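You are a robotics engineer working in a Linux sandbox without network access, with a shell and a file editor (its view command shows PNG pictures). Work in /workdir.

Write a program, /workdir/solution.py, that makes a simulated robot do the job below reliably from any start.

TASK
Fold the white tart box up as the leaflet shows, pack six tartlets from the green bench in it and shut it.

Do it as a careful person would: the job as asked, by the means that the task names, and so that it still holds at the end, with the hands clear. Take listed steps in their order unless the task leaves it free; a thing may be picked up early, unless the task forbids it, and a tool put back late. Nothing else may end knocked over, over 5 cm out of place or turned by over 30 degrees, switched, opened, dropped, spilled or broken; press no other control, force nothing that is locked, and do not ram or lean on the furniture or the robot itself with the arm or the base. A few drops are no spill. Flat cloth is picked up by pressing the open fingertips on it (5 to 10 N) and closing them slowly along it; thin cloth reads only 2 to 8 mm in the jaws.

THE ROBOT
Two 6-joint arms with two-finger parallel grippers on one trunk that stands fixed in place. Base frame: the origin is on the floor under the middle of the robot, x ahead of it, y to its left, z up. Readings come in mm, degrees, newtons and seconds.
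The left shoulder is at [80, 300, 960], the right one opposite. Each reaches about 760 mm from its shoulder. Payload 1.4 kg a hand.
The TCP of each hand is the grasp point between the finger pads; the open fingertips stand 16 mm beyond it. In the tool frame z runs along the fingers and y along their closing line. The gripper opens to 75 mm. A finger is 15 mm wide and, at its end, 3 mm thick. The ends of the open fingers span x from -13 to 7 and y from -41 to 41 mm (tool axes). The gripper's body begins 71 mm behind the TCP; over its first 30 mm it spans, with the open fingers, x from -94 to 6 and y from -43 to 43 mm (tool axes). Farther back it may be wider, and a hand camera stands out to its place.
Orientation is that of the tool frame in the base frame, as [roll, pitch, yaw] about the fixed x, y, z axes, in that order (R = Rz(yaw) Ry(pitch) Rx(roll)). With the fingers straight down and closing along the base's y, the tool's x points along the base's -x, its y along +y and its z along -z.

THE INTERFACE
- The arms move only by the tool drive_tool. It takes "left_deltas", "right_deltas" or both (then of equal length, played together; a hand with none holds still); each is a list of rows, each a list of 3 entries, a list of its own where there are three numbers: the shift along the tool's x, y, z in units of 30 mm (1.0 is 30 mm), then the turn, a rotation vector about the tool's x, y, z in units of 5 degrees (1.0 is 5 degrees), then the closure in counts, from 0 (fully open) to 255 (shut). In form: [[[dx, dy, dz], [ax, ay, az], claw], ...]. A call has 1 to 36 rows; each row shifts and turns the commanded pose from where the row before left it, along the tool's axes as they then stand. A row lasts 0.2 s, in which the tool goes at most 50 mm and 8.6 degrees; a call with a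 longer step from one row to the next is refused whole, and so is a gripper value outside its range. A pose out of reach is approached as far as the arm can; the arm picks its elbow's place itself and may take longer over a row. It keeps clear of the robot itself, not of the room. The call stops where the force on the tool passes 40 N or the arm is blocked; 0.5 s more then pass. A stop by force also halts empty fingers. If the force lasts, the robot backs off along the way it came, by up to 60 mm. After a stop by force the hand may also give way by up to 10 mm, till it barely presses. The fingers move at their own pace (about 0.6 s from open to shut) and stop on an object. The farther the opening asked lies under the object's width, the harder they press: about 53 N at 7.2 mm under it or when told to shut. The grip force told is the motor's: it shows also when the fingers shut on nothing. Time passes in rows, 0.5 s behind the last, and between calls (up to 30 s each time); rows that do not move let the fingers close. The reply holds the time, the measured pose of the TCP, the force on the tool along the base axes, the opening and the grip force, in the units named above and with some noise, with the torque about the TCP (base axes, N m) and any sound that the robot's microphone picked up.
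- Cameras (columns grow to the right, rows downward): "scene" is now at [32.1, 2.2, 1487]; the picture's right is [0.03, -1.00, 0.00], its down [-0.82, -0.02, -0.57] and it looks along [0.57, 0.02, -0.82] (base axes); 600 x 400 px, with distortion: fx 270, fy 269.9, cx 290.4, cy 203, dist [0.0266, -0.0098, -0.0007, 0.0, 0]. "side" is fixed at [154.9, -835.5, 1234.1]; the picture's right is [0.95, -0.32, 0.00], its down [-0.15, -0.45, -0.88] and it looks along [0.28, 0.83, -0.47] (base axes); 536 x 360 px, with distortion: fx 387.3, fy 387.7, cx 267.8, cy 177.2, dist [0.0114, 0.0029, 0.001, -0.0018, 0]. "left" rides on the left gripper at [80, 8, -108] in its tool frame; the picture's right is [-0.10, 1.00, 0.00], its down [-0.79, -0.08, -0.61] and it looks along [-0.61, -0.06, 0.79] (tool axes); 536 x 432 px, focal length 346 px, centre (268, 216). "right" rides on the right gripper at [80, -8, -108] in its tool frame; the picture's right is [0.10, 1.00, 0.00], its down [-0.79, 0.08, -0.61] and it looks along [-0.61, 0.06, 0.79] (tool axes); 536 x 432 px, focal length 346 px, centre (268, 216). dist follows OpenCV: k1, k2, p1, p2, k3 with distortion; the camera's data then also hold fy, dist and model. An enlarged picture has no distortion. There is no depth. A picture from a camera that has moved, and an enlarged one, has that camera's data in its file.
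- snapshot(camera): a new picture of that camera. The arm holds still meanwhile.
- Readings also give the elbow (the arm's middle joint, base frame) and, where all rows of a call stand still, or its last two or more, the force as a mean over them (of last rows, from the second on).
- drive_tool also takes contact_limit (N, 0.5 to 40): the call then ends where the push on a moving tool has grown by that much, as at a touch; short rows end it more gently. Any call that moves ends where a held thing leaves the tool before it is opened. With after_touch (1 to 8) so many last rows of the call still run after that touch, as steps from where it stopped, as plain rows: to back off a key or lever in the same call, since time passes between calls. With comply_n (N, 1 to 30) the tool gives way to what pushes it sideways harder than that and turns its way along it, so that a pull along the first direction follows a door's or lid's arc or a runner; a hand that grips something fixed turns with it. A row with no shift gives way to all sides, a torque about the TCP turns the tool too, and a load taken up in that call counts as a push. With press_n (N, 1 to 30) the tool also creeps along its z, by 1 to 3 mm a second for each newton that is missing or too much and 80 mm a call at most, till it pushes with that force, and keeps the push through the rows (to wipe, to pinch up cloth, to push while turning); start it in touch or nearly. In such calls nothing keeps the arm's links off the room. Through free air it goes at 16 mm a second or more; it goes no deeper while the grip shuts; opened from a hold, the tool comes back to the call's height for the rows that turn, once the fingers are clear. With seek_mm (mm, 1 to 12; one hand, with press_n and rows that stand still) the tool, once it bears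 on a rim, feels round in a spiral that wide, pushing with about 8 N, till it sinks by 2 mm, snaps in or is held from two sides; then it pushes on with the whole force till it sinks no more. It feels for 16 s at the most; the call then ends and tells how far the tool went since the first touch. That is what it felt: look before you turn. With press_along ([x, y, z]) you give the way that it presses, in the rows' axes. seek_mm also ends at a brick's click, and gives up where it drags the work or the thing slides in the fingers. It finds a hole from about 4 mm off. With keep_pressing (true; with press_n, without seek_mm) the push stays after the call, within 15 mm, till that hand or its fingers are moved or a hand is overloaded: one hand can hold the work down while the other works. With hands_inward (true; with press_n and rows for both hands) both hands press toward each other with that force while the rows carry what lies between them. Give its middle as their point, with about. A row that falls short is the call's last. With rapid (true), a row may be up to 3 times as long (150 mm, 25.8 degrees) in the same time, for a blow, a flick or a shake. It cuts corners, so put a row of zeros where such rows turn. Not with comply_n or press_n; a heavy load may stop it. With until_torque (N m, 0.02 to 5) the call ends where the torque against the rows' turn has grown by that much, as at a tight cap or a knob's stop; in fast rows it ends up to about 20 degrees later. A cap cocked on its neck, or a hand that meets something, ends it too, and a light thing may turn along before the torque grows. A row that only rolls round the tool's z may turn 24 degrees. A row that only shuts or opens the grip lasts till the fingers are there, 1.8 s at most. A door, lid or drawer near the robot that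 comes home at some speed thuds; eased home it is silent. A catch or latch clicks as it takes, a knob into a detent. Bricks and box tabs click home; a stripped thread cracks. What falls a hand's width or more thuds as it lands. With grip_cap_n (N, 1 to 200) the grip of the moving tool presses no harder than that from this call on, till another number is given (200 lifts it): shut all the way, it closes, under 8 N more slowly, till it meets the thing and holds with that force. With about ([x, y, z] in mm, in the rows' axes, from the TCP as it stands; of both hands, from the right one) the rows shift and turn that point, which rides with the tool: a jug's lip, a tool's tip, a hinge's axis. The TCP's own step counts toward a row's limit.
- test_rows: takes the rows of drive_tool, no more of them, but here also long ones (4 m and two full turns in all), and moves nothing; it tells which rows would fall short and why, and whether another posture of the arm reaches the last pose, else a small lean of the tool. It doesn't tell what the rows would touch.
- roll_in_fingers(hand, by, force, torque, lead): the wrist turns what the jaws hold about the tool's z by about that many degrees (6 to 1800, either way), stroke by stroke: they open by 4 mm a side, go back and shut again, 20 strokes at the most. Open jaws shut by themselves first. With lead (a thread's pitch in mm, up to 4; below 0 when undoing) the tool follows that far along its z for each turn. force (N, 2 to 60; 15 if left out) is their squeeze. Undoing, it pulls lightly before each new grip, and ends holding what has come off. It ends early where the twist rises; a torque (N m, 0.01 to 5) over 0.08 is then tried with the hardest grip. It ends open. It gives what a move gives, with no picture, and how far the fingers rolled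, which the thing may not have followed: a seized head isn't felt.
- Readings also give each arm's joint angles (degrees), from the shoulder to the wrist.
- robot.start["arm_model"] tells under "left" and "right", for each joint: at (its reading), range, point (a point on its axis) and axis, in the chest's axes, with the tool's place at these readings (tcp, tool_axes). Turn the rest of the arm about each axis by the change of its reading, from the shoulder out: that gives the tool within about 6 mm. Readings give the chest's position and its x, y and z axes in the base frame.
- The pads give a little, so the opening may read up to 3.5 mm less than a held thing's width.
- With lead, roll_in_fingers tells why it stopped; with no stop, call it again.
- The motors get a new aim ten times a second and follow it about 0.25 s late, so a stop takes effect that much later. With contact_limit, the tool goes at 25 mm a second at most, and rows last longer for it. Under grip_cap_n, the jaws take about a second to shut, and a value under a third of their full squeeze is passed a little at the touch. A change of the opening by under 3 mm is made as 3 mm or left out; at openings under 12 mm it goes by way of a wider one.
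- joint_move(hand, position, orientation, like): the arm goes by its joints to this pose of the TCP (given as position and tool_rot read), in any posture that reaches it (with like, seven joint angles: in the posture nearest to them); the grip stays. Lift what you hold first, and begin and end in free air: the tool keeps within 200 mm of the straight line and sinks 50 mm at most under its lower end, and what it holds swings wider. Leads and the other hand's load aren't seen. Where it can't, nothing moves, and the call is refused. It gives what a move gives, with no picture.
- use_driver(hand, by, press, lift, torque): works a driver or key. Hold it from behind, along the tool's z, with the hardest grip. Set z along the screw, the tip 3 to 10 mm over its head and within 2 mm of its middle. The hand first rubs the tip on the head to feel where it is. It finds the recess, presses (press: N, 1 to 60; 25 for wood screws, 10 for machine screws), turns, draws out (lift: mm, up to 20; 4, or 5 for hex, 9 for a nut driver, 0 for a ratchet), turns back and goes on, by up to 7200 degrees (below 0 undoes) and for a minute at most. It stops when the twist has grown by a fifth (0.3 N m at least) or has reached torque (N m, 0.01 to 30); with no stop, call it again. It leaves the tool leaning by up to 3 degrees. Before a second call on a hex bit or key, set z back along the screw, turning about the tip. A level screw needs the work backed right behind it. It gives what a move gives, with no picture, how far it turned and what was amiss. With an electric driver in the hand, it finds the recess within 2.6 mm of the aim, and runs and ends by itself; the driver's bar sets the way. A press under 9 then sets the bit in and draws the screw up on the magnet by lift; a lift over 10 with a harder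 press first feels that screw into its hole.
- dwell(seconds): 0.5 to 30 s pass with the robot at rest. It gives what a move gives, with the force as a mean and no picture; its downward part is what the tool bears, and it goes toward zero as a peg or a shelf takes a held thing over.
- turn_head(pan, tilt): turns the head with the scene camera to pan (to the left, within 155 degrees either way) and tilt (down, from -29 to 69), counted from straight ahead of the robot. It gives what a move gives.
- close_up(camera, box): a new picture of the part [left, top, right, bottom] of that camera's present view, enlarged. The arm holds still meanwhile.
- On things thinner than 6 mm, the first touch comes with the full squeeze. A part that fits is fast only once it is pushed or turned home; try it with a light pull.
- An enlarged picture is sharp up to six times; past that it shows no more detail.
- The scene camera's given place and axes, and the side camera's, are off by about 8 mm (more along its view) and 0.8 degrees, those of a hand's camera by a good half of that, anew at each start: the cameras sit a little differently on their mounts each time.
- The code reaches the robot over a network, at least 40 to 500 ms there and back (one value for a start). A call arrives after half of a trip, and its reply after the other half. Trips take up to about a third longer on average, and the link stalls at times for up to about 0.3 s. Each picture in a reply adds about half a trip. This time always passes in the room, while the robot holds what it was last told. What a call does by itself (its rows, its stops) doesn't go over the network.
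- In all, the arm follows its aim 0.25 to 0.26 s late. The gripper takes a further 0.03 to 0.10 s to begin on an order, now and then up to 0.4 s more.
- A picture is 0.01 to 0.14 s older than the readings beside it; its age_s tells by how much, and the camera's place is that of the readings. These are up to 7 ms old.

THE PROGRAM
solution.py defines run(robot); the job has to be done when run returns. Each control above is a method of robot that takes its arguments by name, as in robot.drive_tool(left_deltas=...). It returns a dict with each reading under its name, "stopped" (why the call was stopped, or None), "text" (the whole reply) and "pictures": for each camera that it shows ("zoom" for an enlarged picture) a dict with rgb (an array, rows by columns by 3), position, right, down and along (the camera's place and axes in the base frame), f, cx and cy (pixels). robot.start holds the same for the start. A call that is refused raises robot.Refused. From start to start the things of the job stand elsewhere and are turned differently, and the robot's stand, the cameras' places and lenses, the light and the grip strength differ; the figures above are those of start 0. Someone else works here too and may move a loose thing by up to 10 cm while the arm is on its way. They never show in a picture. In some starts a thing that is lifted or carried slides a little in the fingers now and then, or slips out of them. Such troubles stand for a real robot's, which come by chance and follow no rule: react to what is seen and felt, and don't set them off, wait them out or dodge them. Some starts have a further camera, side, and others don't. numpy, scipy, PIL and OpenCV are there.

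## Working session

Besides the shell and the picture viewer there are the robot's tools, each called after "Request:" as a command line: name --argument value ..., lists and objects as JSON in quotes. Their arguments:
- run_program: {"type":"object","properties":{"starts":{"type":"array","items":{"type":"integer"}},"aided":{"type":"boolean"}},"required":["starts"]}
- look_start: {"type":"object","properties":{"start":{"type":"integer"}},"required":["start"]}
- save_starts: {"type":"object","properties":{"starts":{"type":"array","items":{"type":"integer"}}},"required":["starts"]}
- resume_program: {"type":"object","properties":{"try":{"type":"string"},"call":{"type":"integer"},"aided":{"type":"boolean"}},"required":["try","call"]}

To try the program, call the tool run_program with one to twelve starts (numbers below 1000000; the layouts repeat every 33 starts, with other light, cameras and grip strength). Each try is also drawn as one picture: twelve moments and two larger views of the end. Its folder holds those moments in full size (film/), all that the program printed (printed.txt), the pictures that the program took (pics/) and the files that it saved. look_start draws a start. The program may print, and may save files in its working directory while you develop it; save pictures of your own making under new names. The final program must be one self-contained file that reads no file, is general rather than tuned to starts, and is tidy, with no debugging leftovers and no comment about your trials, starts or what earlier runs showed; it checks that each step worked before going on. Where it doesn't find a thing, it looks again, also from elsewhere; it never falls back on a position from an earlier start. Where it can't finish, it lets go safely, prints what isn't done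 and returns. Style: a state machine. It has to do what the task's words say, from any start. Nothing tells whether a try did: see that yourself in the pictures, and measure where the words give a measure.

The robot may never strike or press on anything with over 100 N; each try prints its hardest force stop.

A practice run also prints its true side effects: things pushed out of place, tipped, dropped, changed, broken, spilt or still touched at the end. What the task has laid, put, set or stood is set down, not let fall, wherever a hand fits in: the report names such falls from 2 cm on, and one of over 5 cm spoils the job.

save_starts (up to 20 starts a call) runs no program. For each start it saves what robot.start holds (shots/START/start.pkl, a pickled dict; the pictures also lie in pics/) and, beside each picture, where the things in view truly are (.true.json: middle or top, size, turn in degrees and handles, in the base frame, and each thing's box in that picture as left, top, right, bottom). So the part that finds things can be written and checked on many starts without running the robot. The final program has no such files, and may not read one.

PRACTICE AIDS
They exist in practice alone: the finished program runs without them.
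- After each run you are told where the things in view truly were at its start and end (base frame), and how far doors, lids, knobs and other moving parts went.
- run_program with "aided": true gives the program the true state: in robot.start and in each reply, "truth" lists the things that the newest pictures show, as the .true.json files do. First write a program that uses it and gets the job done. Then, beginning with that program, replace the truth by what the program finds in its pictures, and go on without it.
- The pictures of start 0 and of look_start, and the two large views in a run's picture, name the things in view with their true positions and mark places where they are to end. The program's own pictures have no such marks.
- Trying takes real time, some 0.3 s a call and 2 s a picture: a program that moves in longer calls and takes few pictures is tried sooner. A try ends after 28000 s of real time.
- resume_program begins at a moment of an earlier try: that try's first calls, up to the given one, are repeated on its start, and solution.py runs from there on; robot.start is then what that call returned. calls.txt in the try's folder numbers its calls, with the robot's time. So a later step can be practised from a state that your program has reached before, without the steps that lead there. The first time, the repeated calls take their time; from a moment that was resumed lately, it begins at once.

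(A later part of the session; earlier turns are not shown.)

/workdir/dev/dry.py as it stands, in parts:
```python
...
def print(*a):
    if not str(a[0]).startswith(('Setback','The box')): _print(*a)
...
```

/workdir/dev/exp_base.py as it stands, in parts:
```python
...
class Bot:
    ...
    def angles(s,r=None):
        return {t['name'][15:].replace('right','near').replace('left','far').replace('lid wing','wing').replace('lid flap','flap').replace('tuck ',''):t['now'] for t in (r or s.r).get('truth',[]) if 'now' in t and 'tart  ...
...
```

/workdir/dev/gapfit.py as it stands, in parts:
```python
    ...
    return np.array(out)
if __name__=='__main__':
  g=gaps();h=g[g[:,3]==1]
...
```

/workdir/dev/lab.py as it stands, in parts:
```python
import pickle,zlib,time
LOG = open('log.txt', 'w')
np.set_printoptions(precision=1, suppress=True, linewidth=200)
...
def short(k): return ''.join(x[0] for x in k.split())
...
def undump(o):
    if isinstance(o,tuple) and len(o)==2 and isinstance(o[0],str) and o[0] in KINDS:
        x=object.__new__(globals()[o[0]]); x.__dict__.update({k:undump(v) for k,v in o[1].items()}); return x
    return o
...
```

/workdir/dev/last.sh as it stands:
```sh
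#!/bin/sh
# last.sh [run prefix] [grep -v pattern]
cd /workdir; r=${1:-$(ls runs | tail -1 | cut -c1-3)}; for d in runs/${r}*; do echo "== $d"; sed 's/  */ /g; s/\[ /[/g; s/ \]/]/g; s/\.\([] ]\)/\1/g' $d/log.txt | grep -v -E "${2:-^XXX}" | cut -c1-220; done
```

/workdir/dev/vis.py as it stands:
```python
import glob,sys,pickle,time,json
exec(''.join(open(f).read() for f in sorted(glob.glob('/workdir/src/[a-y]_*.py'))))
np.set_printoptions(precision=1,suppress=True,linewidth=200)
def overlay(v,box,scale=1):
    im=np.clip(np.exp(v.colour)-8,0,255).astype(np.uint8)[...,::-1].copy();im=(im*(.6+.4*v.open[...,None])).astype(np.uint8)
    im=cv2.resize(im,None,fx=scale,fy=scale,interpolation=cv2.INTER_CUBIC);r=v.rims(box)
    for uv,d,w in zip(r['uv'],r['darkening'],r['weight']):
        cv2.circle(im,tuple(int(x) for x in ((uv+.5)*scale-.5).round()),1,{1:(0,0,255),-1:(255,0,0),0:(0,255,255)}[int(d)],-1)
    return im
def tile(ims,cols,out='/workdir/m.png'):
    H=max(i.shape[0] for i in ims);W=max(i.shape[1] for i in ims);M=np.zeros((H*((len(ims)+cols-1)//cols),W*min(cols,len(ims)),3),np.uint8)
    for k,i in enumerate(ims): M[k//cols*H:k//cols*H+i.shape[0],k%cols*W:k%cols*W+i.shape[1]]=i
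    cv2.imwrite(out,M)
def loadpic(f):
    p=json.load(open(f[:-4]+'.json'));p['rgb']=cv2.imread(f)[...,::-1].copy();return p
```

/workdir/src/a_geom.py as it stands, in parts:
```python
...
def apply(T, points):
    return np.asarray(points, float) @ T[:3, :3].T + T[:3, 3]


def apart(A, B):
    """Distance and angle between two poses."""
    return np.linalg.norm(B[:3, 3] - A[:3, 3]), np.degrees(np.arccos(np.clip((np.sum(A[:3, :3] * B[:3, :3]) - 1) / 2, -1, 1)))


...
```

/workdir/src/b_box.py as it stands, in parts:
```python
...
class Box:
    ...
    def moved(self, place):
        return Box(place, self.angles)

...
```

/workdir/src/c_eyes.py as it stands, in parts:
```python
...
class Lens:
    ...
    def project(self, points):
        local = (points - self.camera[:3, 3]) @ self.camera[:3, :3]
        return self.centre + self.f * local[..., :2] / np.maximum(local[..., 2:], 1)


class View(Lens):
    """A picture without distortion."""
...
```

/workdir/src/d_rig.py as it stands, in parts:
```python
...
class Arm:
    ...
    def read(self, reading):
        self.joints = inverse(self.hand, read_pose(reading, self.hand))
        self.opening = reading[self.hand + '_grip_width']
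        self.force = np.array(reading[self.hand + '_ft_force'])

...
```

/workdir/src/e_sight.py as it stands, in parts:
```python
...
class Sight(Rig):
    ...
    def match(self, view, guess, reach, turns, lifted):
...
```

Request:
resume_program --try "084_start0" --call 219 --aided true

```text
start 0: the program ran to its end; ended at 736 s after 152 calls; force stops 0; side effects: none; picture: runs/087_start0/film.png
truly, at the start (base frame, mm): white tart box middle [441.0, -94.0, 751.0], turned 165.0 degrees; tartlet middle [388.0, 171.0, 760.0], turned -89.0 degrees; white tart box inside top [441.0, -96.0, 753.0], turned 165.0 degrees; tartlet middle [389.0, 295.0, 760.0], turned -41.0 degrees; tartlet middle [580.0, 150.0, 760.0], turned 87.0 degrees; tartlet middle [463.0, 152.0, 760.0], turned -25.0 degrees; tartlet middle [619.0, 256.0, 760.0], turned 123.0 degrees; tartlet middle [482.0, 294.0, 760.0], turned 22.0 degrees; white tart box right side middle [317.0, -60.0, 751.0], turned to 0.0 degrees (shut 90.0, open 0.0); white tart box right back ear middle [290.0, -160.0, 751.0], turned to 0.0 degrees (shut 90.0, open 0.0); white tart box right front ear middle [345.0, 41.0, 751.0], turned to -0.0 degrees (shut 90.0, open 0.0); white tart box back wall middle [414.0, -194.0, 751.0], turned to -0.0 degrees (shut 90.0, open 0.0); white tart box right lid wing middle [273.0, -261.0, 751.0], turned to 0.0 degrees (shut 90.0, open 0.0); white tart box front wall middle [468.0, 6.0, 751.0], turned to -0.0 degrees (shut 90.0, open 0.0); white tart box wall top middle [476.0, 33.0, 751.0], turned to -0.0 degrees (shut 90.0, open 0.0); white tart box inner wall middle [483.0, 59.0, 751.0], turned to -0.0 degrees (shut 90.0, open 0.0)
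truly, at the end (base frame, mm): white tart box middle [366.0, -213.0, 752.0], turned 175.0 degrees; tartlet middle [388.0, 171.0, 760.0], turned -89.0 degrees; white tart box inside top [366.0, -215.0, 753.0], turned 175.0 degrees; tartlet middle [389.0, 295.0, 760.0], turned -41.0 degrees; tartlet middle [580.0, 150.0, 760.0], turned 87.0 degrees; tartlet middle [463.0, 152.0, 760.0], turned -25.0 degrees; tartlet middle [619.0, 256.0, 760.0], turned 123.0 degrees; tartlet middle [482.0, 294.0, 760.0], turned 22.0 degrees; white tart box wall top middle [373.0, -138.0, 801.0], turned to 81.2 degrees (shut 90.0, open 0.0); white tart box right front ear middle [298.0, -131.0, 777.0], turned to 89.6 degrees (shut 90.0, open 0.0); white tart box inner wall middle [372.0, -142.0, 777.0], turned to 97.9 degrees (shut 90.0, open 0.0); white tart box front wall middle [373.0, -134.0, 776.0], turned to 89.5 degrees (shut 90.0, open 0.0); white tart box right side middle [262.0, -204.0, 776.0], turned to 88.9 degrees (shut 90.0, open 0.0); white tart box left front ear middle [447.0, -145.0, 776.0], turned to 89.6 degrees (shut 90.0, open 0.0); white tart box left side middle [470.0, -223.0, 776.0], turned to 89.4 degrees (shut 90.0, open 0.0); white tart box left back ear middle [465.0, -326.0, 776.0], turned to -8.5 degrees (shut 90.0, open 0.0)
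truly, parts that move: white tart box right side turns from 90 (shut) to 0 (open) degrees: 0 at the start, 0 to 136.9 on the way, 88.9 at the end; white tart box right back ear turns from 90 (shut) to 0 (open) degrees: 0 at the start, -3.6 to 0 on the way, -1 at the end; white tart box right front ear turns from 90 (shut) to 0 (open) degrees: -0 at the start, -3.4 to 148.9 on the way, 89.6 at the end; white tart box back wall turns from 90 (shut) to 0 (open) degrees: -0 at the start, -1.2 to 0.2 on the way, -0.8 at the end; white tart box right lid wing turns from 90 (shut) to 0 (open) degrees: 0 at the start, 0 to 0 on the way, -0 at the end; white tart box front wall turns from 90 (shut) to 0 (open) degrees: -0 at the start, -0.6 to 91.3 on the way, 89.5 at the end; white tart box wall top turns from 90 (shut) to 0 (open) degrees: -0 at the start, -0.1 to 82.1 on the way, 81.2 at the end; white tart box inner wall turns from 90 (shut) to 0 (open) degrees: -0 at the start, -0 to 125.8 on the way, 97.9 at the end
Setback in locking the front wall: a row fell short
Setback in locking the front wall: a row fell short
Setback in locking the front wall: a row fell short
Setback in locking the front wall: a row fell short
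```

```bash
cd /workdir; dev/last.sh 087 'conf|> roll|pinch r' | cut -c1-170
```

```text
== runs/087_start0
roll 21 10.0
hold (0, -28, 1) 9.8
 > hold r tips [-130 4 10] [-55 3 1] err [-1 3 -0] F [1 2 20] w 75.1 g 0 box[372 -203] y180 t0 
 look226 0.41 [374 -209] 179 e [1 -0 -0] 
 > up l tips [43 -104 43] [43 -85 71] err [-2 -1 2] F [4 -7 3] w 33.7 g 0 box[372 -203] y180 t0 fw=74 wt=6 iw=33
 !! stopped in row 3 (left hand): the held thing left the tool; the commanded pose is now the measured one
 !! stopped in row 3 (left hand): the held thing left the tool; the commanded pose is now the measured one
 > pinch l tips [38 -76 35] [38 -67 35] err [-7 2 3] F [-3 4 -3] w 9.2 g 44 box[372 -203] y180 t0 fw=91 wt=48 iw=125
@254 squeezed t=527/71
 > press r tips [-86 -76 50] err [1 1 -4] F [2 1 23] w 0.0 g 36 box[371 -203] y180 t1 fw=91 wt=56 iw=122
 > pressed r tips [-81 -76 44] err [4 3 -10] F [-2 -2 28] w 0.0 g 37 box[371 -203] y179 t1 fw=91 wt=58 iw=121
 > eased l tips [38 -77 34] [38 -65 35] err [-6 1 3] F [0 0 1] w 12.2 g 1 box[370 -202] y179 t0 fw=90 wt=72 iw=98
 > pressed r tips [-82 -75 43] err [4 3 -11] F [-2 -2 29] w 0.0 g 36 box[370 -202] y179 t0 fw=90 wt=69 iw=111
 !! heard: click, click
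 > eased l tips [39 -81 9] [39 -68 9] err [-6 -2 -1] F [-1 1 4] w 12.6 g 0 box[370 -202] y179 t0 fw=90 wt=82 iw=98
 look277 0.40 [372 -207] 178 e [2 1 0] fw=81(90) wt=92(81) iw=76(98)
roll 21 10.0
hold (0, -28, 1) 9.8
 > hold r tips [-128 3 11] [-54 3 1] err [0 3 0] F [3 1 22] w 75.1 g 2 box[371 -201] y179 t0 
 look285 0.35 [373 -206] 178 e [1 1 0] fw=81(90) wt=92(81) iw=76(98)
 > up l tips [45 -99 49] [46 -81 77] err [-1 5 7] F [4 -7 3] w 34.0 g 0 box[371 -201] y179 t0 fw=90 wt=81 iw=98
 > pinch l tips [50 -78 15] [49 -69 15] err [1 -1 -16] F [-8 12 -5] w 8.5 g 53 box[372 -200] y178 t0 fw=90 wt=78 iw=103
@306 squeezed t=621/186
 > press r tips [-88 -79 48] err [3 2 -6] F [-0 -3 22] w 0.0 g 41 box[365 -201] y178 t3 fw=90 wt=77 iw=103
 > pressed r tips [-85 -76 43] err [5 3 -12] F [-4 -3 30] w 0.0 g 41 box[365 -200] y178 t3 fw=90 wt=77 iw=103
 !! left hand out of reach, approached as far as the arm can: row 1 (row 1: the arm can't take that pose from this posture; short by 0.0 mm and 4.0 degrees)
SETBACK a row fell short ['roll_front:1416', 'lock_front:1441'] box[365 -200] y178 t0 fw=90 wt=79 iw=100
 !! right hand out of reach, approached as far as the arm can: row 7 (row 7: the arm would meet the other arm; short by 26.0 mm and 1.0 degrees)
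SETBACK a row fell short ['park:858', 'reach:849', 'travel:767'] box[368 -209] y177 t0 fw=90 wt=81 iw=98
 !! left hand out of reach, approached as far as the arm can: row 1 (row 1: the arm would meet the other arm; short by 28.0 mm and 1.0 degrees)
 look327 0.39 [370 -214] 176 e [1 1 -0] fw=81(90) wt=96(81) iw=73(98)
roll 21 10.0
hold (0, -28, 1) 9.8
 > hold r tips [-129 4 11] [-55 4 1] err [0 3 0] F [1 1 21] w 75.1 g 0 box[368 -208] y177 t0 
 look335 0.35 [370 -213] 176 e [2 1 -0] fw=82(90) wt=96(81) iw=73(98)
 > up l tips [44 -98 49] [45 -80 77] err [-1 7 7] F [5 -5 4] w 34.0 g 0 box[368 -208] y177 t0 fw=90 wt=81 iw=98
 > pinch l tips [51 -78 16] [50 -70 16] err [3 -1 -15] F [-4 8 -4] w 8.5 g 52 box[369 -207] y176 t0 fw=90 wt=78 iw=102
@356 squeezed t=709/280
 > press r tips [-84 -77 48] err [4 3 -6] F [3 -1 23] w 0.0 g 37 box[365 -208] y176 t2 fw=90 wt=77 iw=103
 > pressed r tips [-80 -77 42] err [7 5 -12] F [1 -2 29] w 0.0 g 37 box[365 -208] y175 t2 fw=90 wt=77 iw=103
 !! left hand out of reach, approached as far as the arm can: row 1 (row 1: the arm can't take that pose from this posture; short by 0.0 mm and 4.0 degrees)
SETBACK a row fell short ['roll_front:1416', 'lock_front:1441'] box[365 -208] y176 t0 fw=90 wt=80 iw=100
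 !! right hand out of reach, approached as far as the arm can: row 7 (row 7: the arm would meet the other arm; short by 23.0 mm and 1.0 degrees)
SETBACK a row fell short ['park:858', 'reach:849', 'travel:767'] box[366 -213] y175 t0 fw=90 wt=81 iw=98
FAILED SystemExit('patience') ['trouble:1901']
```

```bash
cd /workdir; cat > dev/relook.py <<'E'
# offline re-evaluation of saved looks: relook.py [-show n] run-prefixes
exec(open('/workdir/dev/vis.py').read())
exec(open('/workdir/dev/lab.py').read().replace("open('log.txt', 'w')","sys.stdout"))
def load(L):
    p=dict(L['pic']);p['rgb']=cv2.imdecode(p['rgb'],1);v=View(p,L['camera']);v.open=np.unpackbits(L['open'])[:v.open.size].reshape(v.open.shape).astype(np.float32)
    s=object.__new__(Sight);s.box,s.before,s.unsure=undump(L['guess']),undump(L['before']),L['unsure'];s.fixed=()
    return s,v,undump(L['truth'])
def looks(*prefixes):
    for pre in prefixes:
        for d in sorted(glob.glob(f'/workdir/runs/{pre}*')):
            for L in pickle.load(open(d+'/looks.pkl','rb')): yield d[14:],L
def redo(L):
    s,v,T=load(L);lifted=L['lifted'] is True
    return s,v,T,max((s.match(v,g,28,(-4,0,4),lifted) for g in (s.box,s.before) if g),key=lambda f:f[0])
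if __name__=='__main__' and len(sys.argv)>1:
    errs=[]
    for d,L in looks(*sys.argv[1:]):
        if L['lifted']=='confirm' or not L['unsure'] or L['truth'] is None: continue
        s,v,T,(a,sh,b)=redo(L)
        if apart(T.place,s.box.place)[0]>60 and a<0: continue
        e=[(short(k),round(b.angles[k]),round(T.angles[k])) for k in s.unsure];errs+=[abs(x-y) for _,x,y in e]
        if max(abs(x-y) for _,x,y in e)>2: print(d,L['n'],f'{a/(sh+10):.2f}',e)
    print(len(errs),np.mean(errs))
E
cat > dev/t.py <<'E'
__name__='x';exec(open('/workdir/dev/relook.py').read())
ims=[]
for d,L in looks('084_start6','087'):
    if (d,L['n']) in(('084_start6',141),('087_start0',277)):
        s,v,T=load(L);F=undump(L['found'])
        for b in (F,T.moved(F.place)):
            im=overlay(v,b,2);c=(v.project(apply(b.place,[40,-50,20]))*2).astype(int);ims.append(im[max(c[1]-200,0):c[1]+160,max(c[0]-230,0):c[0]+230])
tile(ims,2)
E
python3 dev/t.py; python3 dev/relook.py 084 087
```

```text
084_start6 141 0.44 [('ns', 71, 82), ('nfe', -2, -1), ('nbe', -3, -1)]
087_start0 277 0.40 [('fw', 81, 90), ('wt', 92, 81), ('iw', 76, 98)]
087_start0 327 0.39 [('fw', 81, 90), ('wt', 96, 81), ('iw', 73, 98)]
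38 3.236842105263158
```

View /workdir/m.png

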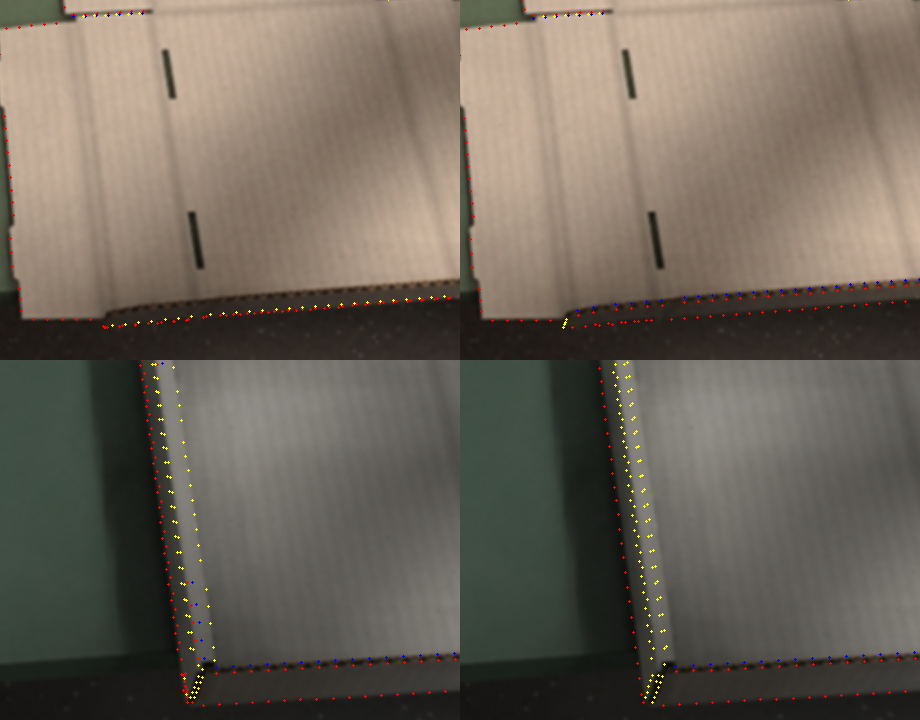

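```bash
cd /workdir; ls; wc -l src/*.py dev/*.py
```

```text
__pycache__
dev
m.png
m2.png
pics
runs
shots
solution.py
src
src_hold
src_old
start0
   160 src/a_geom.py
   104 src/b_box.py
   192 src/c_eyes.py
   314 src/d_rig.py
   273 src/e_sight.py
   130 src/f_hands.py
   372 src/g_fold.py
   150 src/h_pack.py
    65 src/i_shut.py
    87 src/j_job.py
    18 dev/ba.py
    69 dev/boxm.py
    48 dev/cal.py
    38 dev/cal2.py
    49 dev/dry.py
    24 dev/e1.py
    28 dev/e2.py
    24 dev/e3.py
    20 dev/e4.py
    97 dev/e5.py
   134 dev/e6.py
   143 dev/exp_base.py
    70 dev/fitflat.py
    21 dev/gapfit.py
    22 dev/gapfit2.py
    17 dev/kin.py
    78 dev/lab.py
   129 dev/lib.py
     6 dev/mkr.py
    14 dev/mont.py
    14 dev/off.py
    35 dev/rect.py
    23 dev/relook.py
     8 dev/t.py
    15 dev/vis.py
     2 dev/x.py
    22 dev/x0.py
  3015 total
```

```bash
cd /workdir; cat src/a_geom.py src/b_box.py
```

```text
import re
from collections import namedtuple
from contextlib import suppress
from functools import partial

import cv2
import numpy as np
from scipy.ndimage import maximum_filter1d, median_filter, minimum_filter1d
from scipy.optimize import least_squares
from scipy.spatial.distance import cdist
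from scipy.spatial.transform import Rotation

# ------------------------------------------------------------------ poses (mm, degrees)

UP = np.array([0., 0., 1.])


def unit(v):
    v = np.asarray(v, float)
    return v / np.sqrt(v @ v)


def cross(a, b):
    return np.array([a[1] * b[2] - a[2] * b[1], a[2] * b[0] - a[0] * b[2], a[0] * b[1] - a[1] * b[0]])


def cos(deg):
    return np.cos(np.radians(deg))


def sin(deg):
    return np.sin(np.radians(deg))


def bearing(v):
    return np.degrees(np.arctan2(v[1], v[0]))


def heading(deg):
    return np.array([cos(deg), sin(deg), 0.])


def wrap(deg):
    return (deg + 180) % 360 - 180


def from_rotvec(v):
    return cv2.Rodrigues(np.radians(np.array(v, float)))[0]


def rotvec(R):
    return np.degrees(Rotation.from_matrix(R).as_rotvec())


def turn(axis, deg):
    return from_rotvec(unit(axis) * deg)


def frame(z, x):
    z = unit(z)
    x = unit(np.asarray(x, float) - z * (z @ np.asarray(x, float)))
    return np.array([x, cross(z, x), z]).T


def pose(point, R):
    T = np.eye(4)
    T[:3, :3] = R
    T[:3, 3] = point
    return T


def shift(x=0., y=0., z=0.):
    return pose([x, y, z], np.eye(3))


def spin(axis, deg):
    return pose([0, 0, 0], turn(axis, deg))


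def invert(T):
    return pose(-T[:3, :3].T @ T[:3, 3], T[:3, :3].T)


def apply(T, points):
    return np.asarray(points, float) @ T[:3, :3].T + T[:3, 3]


def apart(A, B):
    """Distance and angle between two poses."""
    return np.linalg.norm(B[:3, 3] - A[:3, 3]), np.degrees(np.arccos(np.clip((np.sum(A[:3, :3] * B[:3, :3]) - 1) / 2, -1, 1)))


def blend(A, B, t):
    return pose(A[:3, 3] + t * (B[:3, 3] - A[:3, 3]), A[:3, :3] @ from_rotvec(t * rotvec(A[:3, :3].T @ B[:3, :3])))


# ------------------------------------------------------------------ the arms as their motors read them

SIGN = {'left': 1, 'right': -1}
LOWER = np.array([-148., -88, 25, -88, 2, -118])
UPPER = np.array([173., 118, 175, 88, 178, 118])
WRIST = np.array([-44., 0., -166.3])
UPPER_ARM, FOREARM, FOREARM_KINK, WRIST_LINK = 264., 252.2, 13.75, 74.
TIP = 16.


def arm_base(hand):
    return np.array([60., 300. * SIGN[hand], 960.])


def wrist_axes(sign, out, pitch, yaw):
    along = sin(pitch) * out + cos(pitch) * UP
    normal = sin(pitch) * UP - cos(pitch) * out
    return along, normal, turn(sign * normal, yaw - 90) @ frame(along, -normal)


def linkage(hand, q):
    """The tool's pose, and a point on each joint's axis with that axis."""
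    sign = SIGN[hand]
    out = heading(-sign * q[0])
    side = cross(UP, out)
    along, normal, R = wrist_axes(sign, out, q[1] + q[2] + q[3], q[4])
    R = R @ turn(UP, -sign * q[5])
    base = arm_base(hand)
    shoulder = base + 20 * out
    elbow = shoulder + UPPER_ARM * (sin(q[1]) * out + cos(q[1]) * UP)
    slope = q[1] + q[2] - FOREARM_KINK
    wrist = elbow + FOREARM * (sin(slope) * out + cos(slope) * UP)
    centre = wrist + WRIST_LINK * along
    return (pose(centre - R @ WRIST, R), np.array([base, shoulder, elbow, wrist, centre, centre]),
            np.array([-sign * UP, side, side, side, sign * normal, -sign * R[:, 2]]))


def forward(hand, q):
    return linkage(hand, q)[0]


def inverse(hand, T):
    """Joint angles for a pose; out of reach, the elbow's angle comes out negative."""
    sign, R = SIGN[hand], T[:3, :3]
    centre = apply(T, WRIST) - arm_base(hand)
    azimuth = bearing(centre)
    out = heading(azimuth)
    pitch = bearing([R[2, 2], R[:, 2] @ out]) % 360
    yaw = 90 + sign * np.degrees(np.arcsin(np.clip(R[:, 2] @ cross(UP, out), -1, 1)))
    along, _, unrolled = wrist_axes(sign, out, pitch, yaw)
    roll = -sign * bearing(unrolled.T @ R[:, 0])
    span = centre - 20 * out - WRIST_LINK * along
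    length, slope = np.linalg.norm(span), bearing([span[2], span @ out])
    if length > UPPER_ARM + FOREARM:
        return np.array([-sign * azimuth, slope, UPPER_ARM + FOREARM - length, 0, yaw, roll])
    bend = np.degrees(np.arccos(max((length ** 2 - UPPER_ARM ** 2 - FOREARM ** 2) / (2 * UPPER_ARM * FOREARM), -1)))
    lift = slope - bearing([UPPER_ARM + FOREARM * cos(bend), FOREARM * sin(bend)])
    return np.array([-sign * azimuth, lift, bend + FOREARM_KINK, pitch - lift - bend - FOREARM_KINK, yaw, roll])


def read_pose(reading, hand):
    return pose(reading[hand + '_position'], Rotation.from_euler('xyz', reading[hand + '_tool_rot'], degrees=True).as_matrix())


# ------------------------------------------------------------------ the box

BENCH = 750.
CARD = 2.75


def mirrored(half):
    return half + [(-x, y) for x, y in half[::-1]]


def one_side(tag, s):
    def flip(points):
        return [(s * x, y) for x, y in points]
    return {
        tag + ' side': ('floor', (s * 103.5, 0), (s, 0), flip([(103.5, -76.2), (152.1, -76.2), (152.1, 76), (103.5, 76)])),
        tag + ' front ear': (tag + ' side', (s * 103.5, -76.2), (0, -1),
                             flip([(106.5, -76.2), (106.5, -134.7), (140.3, -134.7), (150.2, -114.6), (150.2, -76.2)])),
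        tag + ' back ear': (tag + ' side', (s * 103.5, 76), (0, 1),
                            flip([(106.5, 76), (150.2, 76), (150.2, 111.8), (140.2, 131.9), (106.5, 131.9)])),
        tag + ' wing': ('lid', (s * 100, 200), (s, 0),
                        flip([(100, 134), (104.2, 135), (111.6, 137.5), (122.7, 149), (131.7, 162.8), (139.7, 178.7),
                              (139.7, 252.3), (100, 268)])),
    }


# The flat blank: x toward the robot, y toward the lid, the origin under the middle of the floor.
# name: (the panel it hangs on, a point of the crease, the way from the crease into the panel, outline)
PANELS = {
    'floor': (None, (0, 0), (1, 0), mirrored([(103.5, -79), (103.5, 79)])),
    'front wall': ('floor', (0, -79), (0, -1), mirrored([(105, -128.6), (105, -79)])),
    'wall top': ('front wall', (0, -128.6), (0, -1), mirrored([(101, -134.6), (101, -128.6)])),
    'inner wall': ('wall top', (0, -134.6), (0, -1),
                   mirrored([(39.5, -180.7), (41.5, -183.7), (72, -183.7), (73.5, -180.7), (97.9, -180.7), (101, -134.6)])),
    'back wall': ('floor', (0, 79), (0, 1), mirrored([(103.5, 79), (103.5, 128.6)])),
    'lid': ('back wall', (0, 128.6), (0, 1), mirrored([(100, 128.6), (100, 275.9)])),
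    'flap': ('lid', (0, 275.9), (0, 1), mirrored([(93.8, 275.9), (82.6, 315)])),
    **one_side('near', 1), **one_side('far', -1),
}

# A crease's frame on the flat blank: x points into the panel, y along the crease, z off the inner face.
CREASES = {name: pose([*point, CARD / 2], frame(UP, [*way, 0])) for name, (_, point, way, _) in PANELS.items()}
OUTLINES = {name: np.array([(x, y, CARD / 2) for x, y in panel[3]]) for name, panel in PANELS.items()}
WIDTHS = {name: apply(invert(CREASES[name]), OUTLINES[name])[:, 0].max() for name in PANELS}


def hanging_on(name):
    """A panel and all that moves with it."""
    return [name] + [other for child, panel in PANELS.items() if panel[0] == name for other in hanging_on(child)]


def scatter(name, spacing=14):
    """Points all over a panel of the flat blank."""
    outline = OUTLINES[name]
    rim = [np.linspace(a, b, int(np.linalg.norm(b - a) / spacing) + 1, endpoint=False)
           for a, b in zip(outline, np.roll(outline, -1, 0))]
    (x0, y0, _), (x1, y1, _) = outline.min(0), outline.max(0)
    inside = [(x, y, CARD / 2) for x in np.arange(x0, x1, spacing) for y in np.arange(y0, y1, spacing)
              if cv2.pointPolygonTest(outline[:, :2].astype(np.float32), (x, y), True) > spacing / 2]
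    return np.vstack(rim + inside)


SCATTER = {name: scatter(name) for name in PANELS}


class Box:
    """Where the blank lies and how far each of its creases is folded."""

    def __init__(self, place, angles=None):
        self.place = place
        self.angles = {**dict.fromkeys(PANELS, 0.), **(angles or {})}
        self.motions = {'floor': place}

    def bent(self, angles):
        return Box(self.place, {**self.angles, **angles})

    def moved(self, place):
        return Box(place, self.angles)

    def crease(self, name):
        return self.panel(PANELS[name][0]) @ CREASES[name]

    def panel(self, name):
        """The motion that takes a panel from the flat blank to where it is."""
        if name not in self.motions:
            self.motions[name] = self.crease(name) @ spin([0, -1, 0], self.angles[name]) @ invert(CREASES[name])
        return self.motions[name]

    def points(self, spared=()):
        return np.vstack([apply(self.panel(name), SCATTER[name]) for name in PANELS if name not in spared])


def lying(x, y, yaw):
    return pose([x, y, BENCH], turn(UP, yaw))


def levelled(place):
    return lying(*place[:2, 3], bearing(place[:, 0]))


def sprung(angle):
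    """Where a crease comes to rest that was folded this far."""
    return max(0.6 * (angle - 14), 0)
```

```bash
cd /workdir; cat src/c_eyes.py
```

```text
# ------------------------------------------------------------------ seeing the box

NAMES = list(PANELS)
CARRIES = np.array([[other in hanging_on(name) for other in NAMES] for name in NAMES])
CHART_CORNER = np.array([-170, -200])


def draw_chart():
    """The flat blank at a millimetre a cell; each cell holds the number of its panel, or -1."""
    chart = np.full((530, 340), -1, np.int16)
    for index, name in enumerate(NAMES):
        cv2.fillPoly(chart, [np.round((OUTLINES[name][:, :2] - CHART_CORNER) * 8).astype(np.int32)], index, shift=3)
    return chart


CHART = draw_chart()


def panel_at(points):
    cells = np.clip(points[..., :2] - CHART_CORNER + .5, 0, np.array(CHART.shape[::-1]) - 1).astype(int)
    return CHART[cells[..., 1], cells[..., 0]]


def rim_marks(spacing=8):
    """Points round each panel: the panel, the point, the way along the rim, the way out, and the panel across a crease."""
    marks = []
    for index, name in enumerate(NAMES):
        outline = OUTLINES[name]
        for a, b in zip(outline, np.roll(outline, -1, 0)):
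            length, along = np.linalg.norm(b - a), unit(b - a)
            out = cross(along, UP) * np.sign(cv2.contourArea(outline[:, :2].astype(np.float32), True))
            count = round((length - 4) / spacing)
            for t in np.arange(count) + .5:
                point = a + along * (2 + t * (length - 4) / count)
                other = panel_at(point + 2 * out)
                joined = other >= 0 and (PANELS[name][0] == NAMES[other] or PANELS[NAMES[other]][0] == name)
                marks.append((index, point, along, out, other if joined else -1))
    return [np.array(column) for column in zip(*marks)]


RIM_PANEL, RIM_POINT, RIM_ALONG, RIM_OUT, RIM_JOINED = rim_marks()


def camera_pose(picture):
    return pose(picture['position'], frame(picture['along'], picture['right']))


def sample(image, uv):
    uv = np.asarray(uv, np.float32)
    flat = uv.reshape(-1, uv.shape[-2], 2)
    return cv2.remap(image, flat, None, cv2.INTER_LINEAR).reshape(uv.shape[:-1] + image.shape[2:])


def nudged(T, step):
    """A pose shifted and turned about its own origin, both along the base's axes."""
    return pose(T[:3, 3] + step[:3], from_rotvec(step[3:6]) @ T[:3, :3])


def offset(A, B):
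    """The step that nudges A onto B."""
    return np.r_[B[:3, 3] - A[:3, 3], rotvec(B[:3, :3] @ A[:3, :3].T)]


class Lens:
    """Where a camera stands and how it maps points to pixels."""

    def __init__(self, picture, camera):
        self.camera, self.f, self.centre = camera, picture['f'], np.array([picture['cx'], picture['cy']])
        self.size = np.array(picture['rgb'].shape[1::-1])

    def project(self, points):
        local = (points - self.camera[:3, 3]) @ self.camera[:3, :3]
        return self.centre + self.f * local[..., :2] / np.maximum(local[..., 2:], 1)


class View(Lens):
    """A picture without distortion."""

    def __init__(self, picture, camera):
        super().__init__(picture, camera)
        colour = cv2.GaussianBlur(picture['rgb'].astype(np.float32), (0, 0), .9) + 8
        light = colour.min(2)
        self.colour = np.log(colour)
        self.slope = np.dstack(np.gradient(light)[::-1]) / cv2.blur(cv2.dilate(light, np.ones((11, 11))), (5, 5))[..., None]
        self.open = np.zeros(light.shape, np.float32)
        self.open[4:-4, 4:-4] = 1

    def plan(self, xs, ys, height):
        """How green, how red and how light a level grid of points is, and whether each is in sight."""
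        uv = self.project(np.stack(np.meshgrid(xs, ys, height, indexing='ij'), -1)[:, :, 0])
        red, green, blue = sample(self.colour, uv).transpose(2, 0, 1)
        return green - (red + blue) / 2, red - green, green, sample(self.open, uv) > .5

    def hide(self, balls):
        for *middle, radius in balls:
            depth = (middle - self.camera[:3, 3]) @ self.camera[:3, 2]
            if depth > radius:
                cv2.circle(self.open, self.project(np.array(middle)).astype(int).tolist(), int(self.f * (radius + 7) / depth), 0, -1)

    def rims(self, box):
        """The points of the box's rims that this camera sees, and how each of them should look."""
        motions = np.array([box.panel(name) for name in NAMES])
        turns, places, eye = motions[:, :3, :3], motions[:, :3, 3], self.camera[:3, 3]
        points, along, out = (np.einsum('nij,nj->ni', turns[RIM_PANEL], v) for v in (RIM_POINT, RIM_ALONG, RIM_OUT))
        points, normal = points + places[RIM_PANEL], turns[RIM_PANEL, :, 2]
        back = eye - points
        back /= np.linalg.norm(back, axis=1)[:, None]
        across = np.cross(along, back)
        length = np.linalg.norm(across, axis=1)
        across *= (np.sign((across * out).sum(1) + 1e-9) / length)[:, None]
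        face = normal * np.sign((normal * back).sum(1))[:, None] * CARD / 2
        eyes = np.einsum('pji,pj->pi', turns, eye - places)

        def pierced(targets):
            """How far before the targets their lines of sight pass through each panel; -inf where they miss it."""
            rays = (targets - eye) @ turns
            part = (CARD / 2 - eyes[:, 2:]) / (rays[..., 2] + 1e-9)
            hit = panel_at(eyes[:, None] + rays * part[..., None]) == np.arange(len(NAMES))[:, None]
            hit[RIM_PANEL, np.arange(len(targets))] = False
            return np.where(hit, (1 - part) * np.linalg.norm(targets - eye, axis=1), -np.inf).max(0)

        beside = pierced(points + 4 * across)
        cut, backed = RIM_JOINED < 0, beside > -np.inf
        folded = (normal * turns[RIM_JOINED, :, 2]).sum(1) < cos(30)
        seen = (pierced(points + face - across) < 2.5) & (cut | folded) & ((beside < 4) | ~cut)
        edge_on = (out * back).sum(1) > .4
        kinds = [(seen & ~backed, 1, 1, 1.), (seen & backed & cut & edge_on, 1, 1, .8), (seen & backed & cut & edge_on, -1, -1, .8),
                 (seen & backed & cut & ~edge_on, 1, 0, .6), (seen & backed & ~cut, 1, 0, .25)]
        index = np.concatenate([np.flatnonzero(kind[0]) for kind in kinds])
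        side, darkening, weight = np.repeat([kind[1:] for kind in kinds], [kind[0].sum() for kind in kinds], axis=0).T
        points = points[index] + face[index] * side[:, None]
        uv = self.project(points)
        way = self.project(points + along[index]) - uv
        way = np.c_[way[:, 1], -way[:, 0]] / np.linalg.norm(way, axis=1)[:, None]
        way *= np.sign(((self.project(points + across[index]) - uv) * way).sum(1))[:, None]
        return dict(panel=RIM_PANEL[index], points=points, uv=uv, way=way, darkening=darkening, weight=weight * length[index])

    def contrast(self, rims, steps):
        """How well, from 0 to 1, the picture shows each rim point so many pixels farther out."""
        spots = rims['uv'][:, None] + rims['way'][:, None] * np.asarray(steps)[:, None]
        fall = -(sample(self.slope, spots) * rims['way'][:, None]).sum(2)
        sign = rims['darkening'][:, None]
        fall = np.maximum(np.where(sign == 0, np.abs(fall), sign * fall), 0)
        return fall / (fall + np.where(sign == 0, .022, .04)) * sample(self.open, spots)

    def agreement(self, box, slack=2):
        """How much of the box the picture bears out, and how much of it should show."""
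        rims = self.rims(box)
        weight = rims['weight'] * sample(self.open, rims['uv'])
        return weight @ (self.contrast(rims, np.arange(-slack, slack + 1)).max(1) - .35), weight.sum()

    def shifted(self, box, reach):
        """The best agreement that a shift of the box over the bench gives, and the box so shifted."""
        rims = {key: value[::2] for key, value in self.rims(box).items()}
        angle, wide = np.degrees(np.arctan2(rims['way'][:, 1], rims['way'][:, 0])), np.ones((5, 5), np.uint8)
        steps = np.arange(-reach, reach + 1, min(4, 3.5 * np.linalg.norm(box.place[:3, 3] - self.camera[:3, 3]) / self.f + .8))
        moves = np.stack(np.meshgrid(steps, steps, 0.), -1).reshape(-1, 3)
        total = np.zeros(len(moves))
        for sector in range(0, 360, 30):
            chosen = (np.abs(wrap(angle - sector)) <= 15) & (rims['darkening'] > 0)
            if chosen.any():
                fall = cv2.dilate(np.maximum(self.slope @ -heading(sector)[:2].astype(np.float32), 0), wide)
                votes = (fall / (fall + .04) - .35) * self.open
                total += sample(votes, self.project(rims['points'][chosen] + moves[:, None])) @ rims['weight'][chosen]
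        return total.max(), box.moved(shift(*moves[total.argmax()]) @ box.place)

    def fit(self, box, expected, spread, ranges=(8, 6, 4, 3, 2, 2)):
        """Draws the box onto the picture's edges. spread: how far the six of its place and each angle may be from the expected."""
        for reach in ranges:
            rims = self.rims(box)
            steps = np.arange(-reach - 1, reach + 1.1, .5)
            contrast = self.contrast(rims, steps)
            peaks = (contrast[:, 1:-1] >= contrast[:, :-2]) & (contrast[:, 1:-1] > contrast[:, 2:])
            at = (peaks * contrast[:, 1:-1] * (1 - .3 * (steps[1:-1] / (reach + 1)) ** 2)).argmax(1)
            before, peak, after = (contrast[np.arange(len(at)), at + i] for i in range(3))
            miss = steps[at + 1] + np.clip((before - after) / np.minimum(before - 2 * peak + after, -1e-6), -1, 1) / 4
            trust = rims['weight'] * np.clip(peak - .3, 0, .5) * peaks.any(1) * (contrast[:, 1:-1].max(1) > 0)
            points = rims['points']
            ways = [np.tile(axis, (len(points), 1)) for axis in np.eye(3)]
            ways += [np.radians(np.cross(axis, points - box.place[:3, 3])) for axis in np.eye(3)]
            for index, name in enumerate(NAMES[1:], 1):
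                crease = box.crease(name)
                ways.append(np.radians(np.cross(points - crease[:3, 3], crease[:3, 1])) * CARRIES[index, rims['panel'], None])
            slopes = ((self.project(points + np.array(ways)) - rims['uv']) * rims['way']).sum(2).T
            astray = np.r_[offset(box.place, expected.place), [expected.angles[name] - box.angles[name] for name in NAMES[1:]]]
            step = np.zeros(len(spread))
            for softness in reach, reach / 2, reach / 3, reach / 3:
                weights = trust / (1 + ((miss - slopes @ step) / softness) ** 2) / (reach / 2) ** 2
                doubt = np.linalg.inv(slopes.T * weights @ slopes + np.diag(spread ** -2.))
                step = doubt @ (slopes.T * weights @ miss + astray / spread ** 2)
            box = Box(nudged(box.place, step), {name: box.angles[name] + more for name, more in zip(NAMES[1:], step[6:])})
        return box, doubt
```

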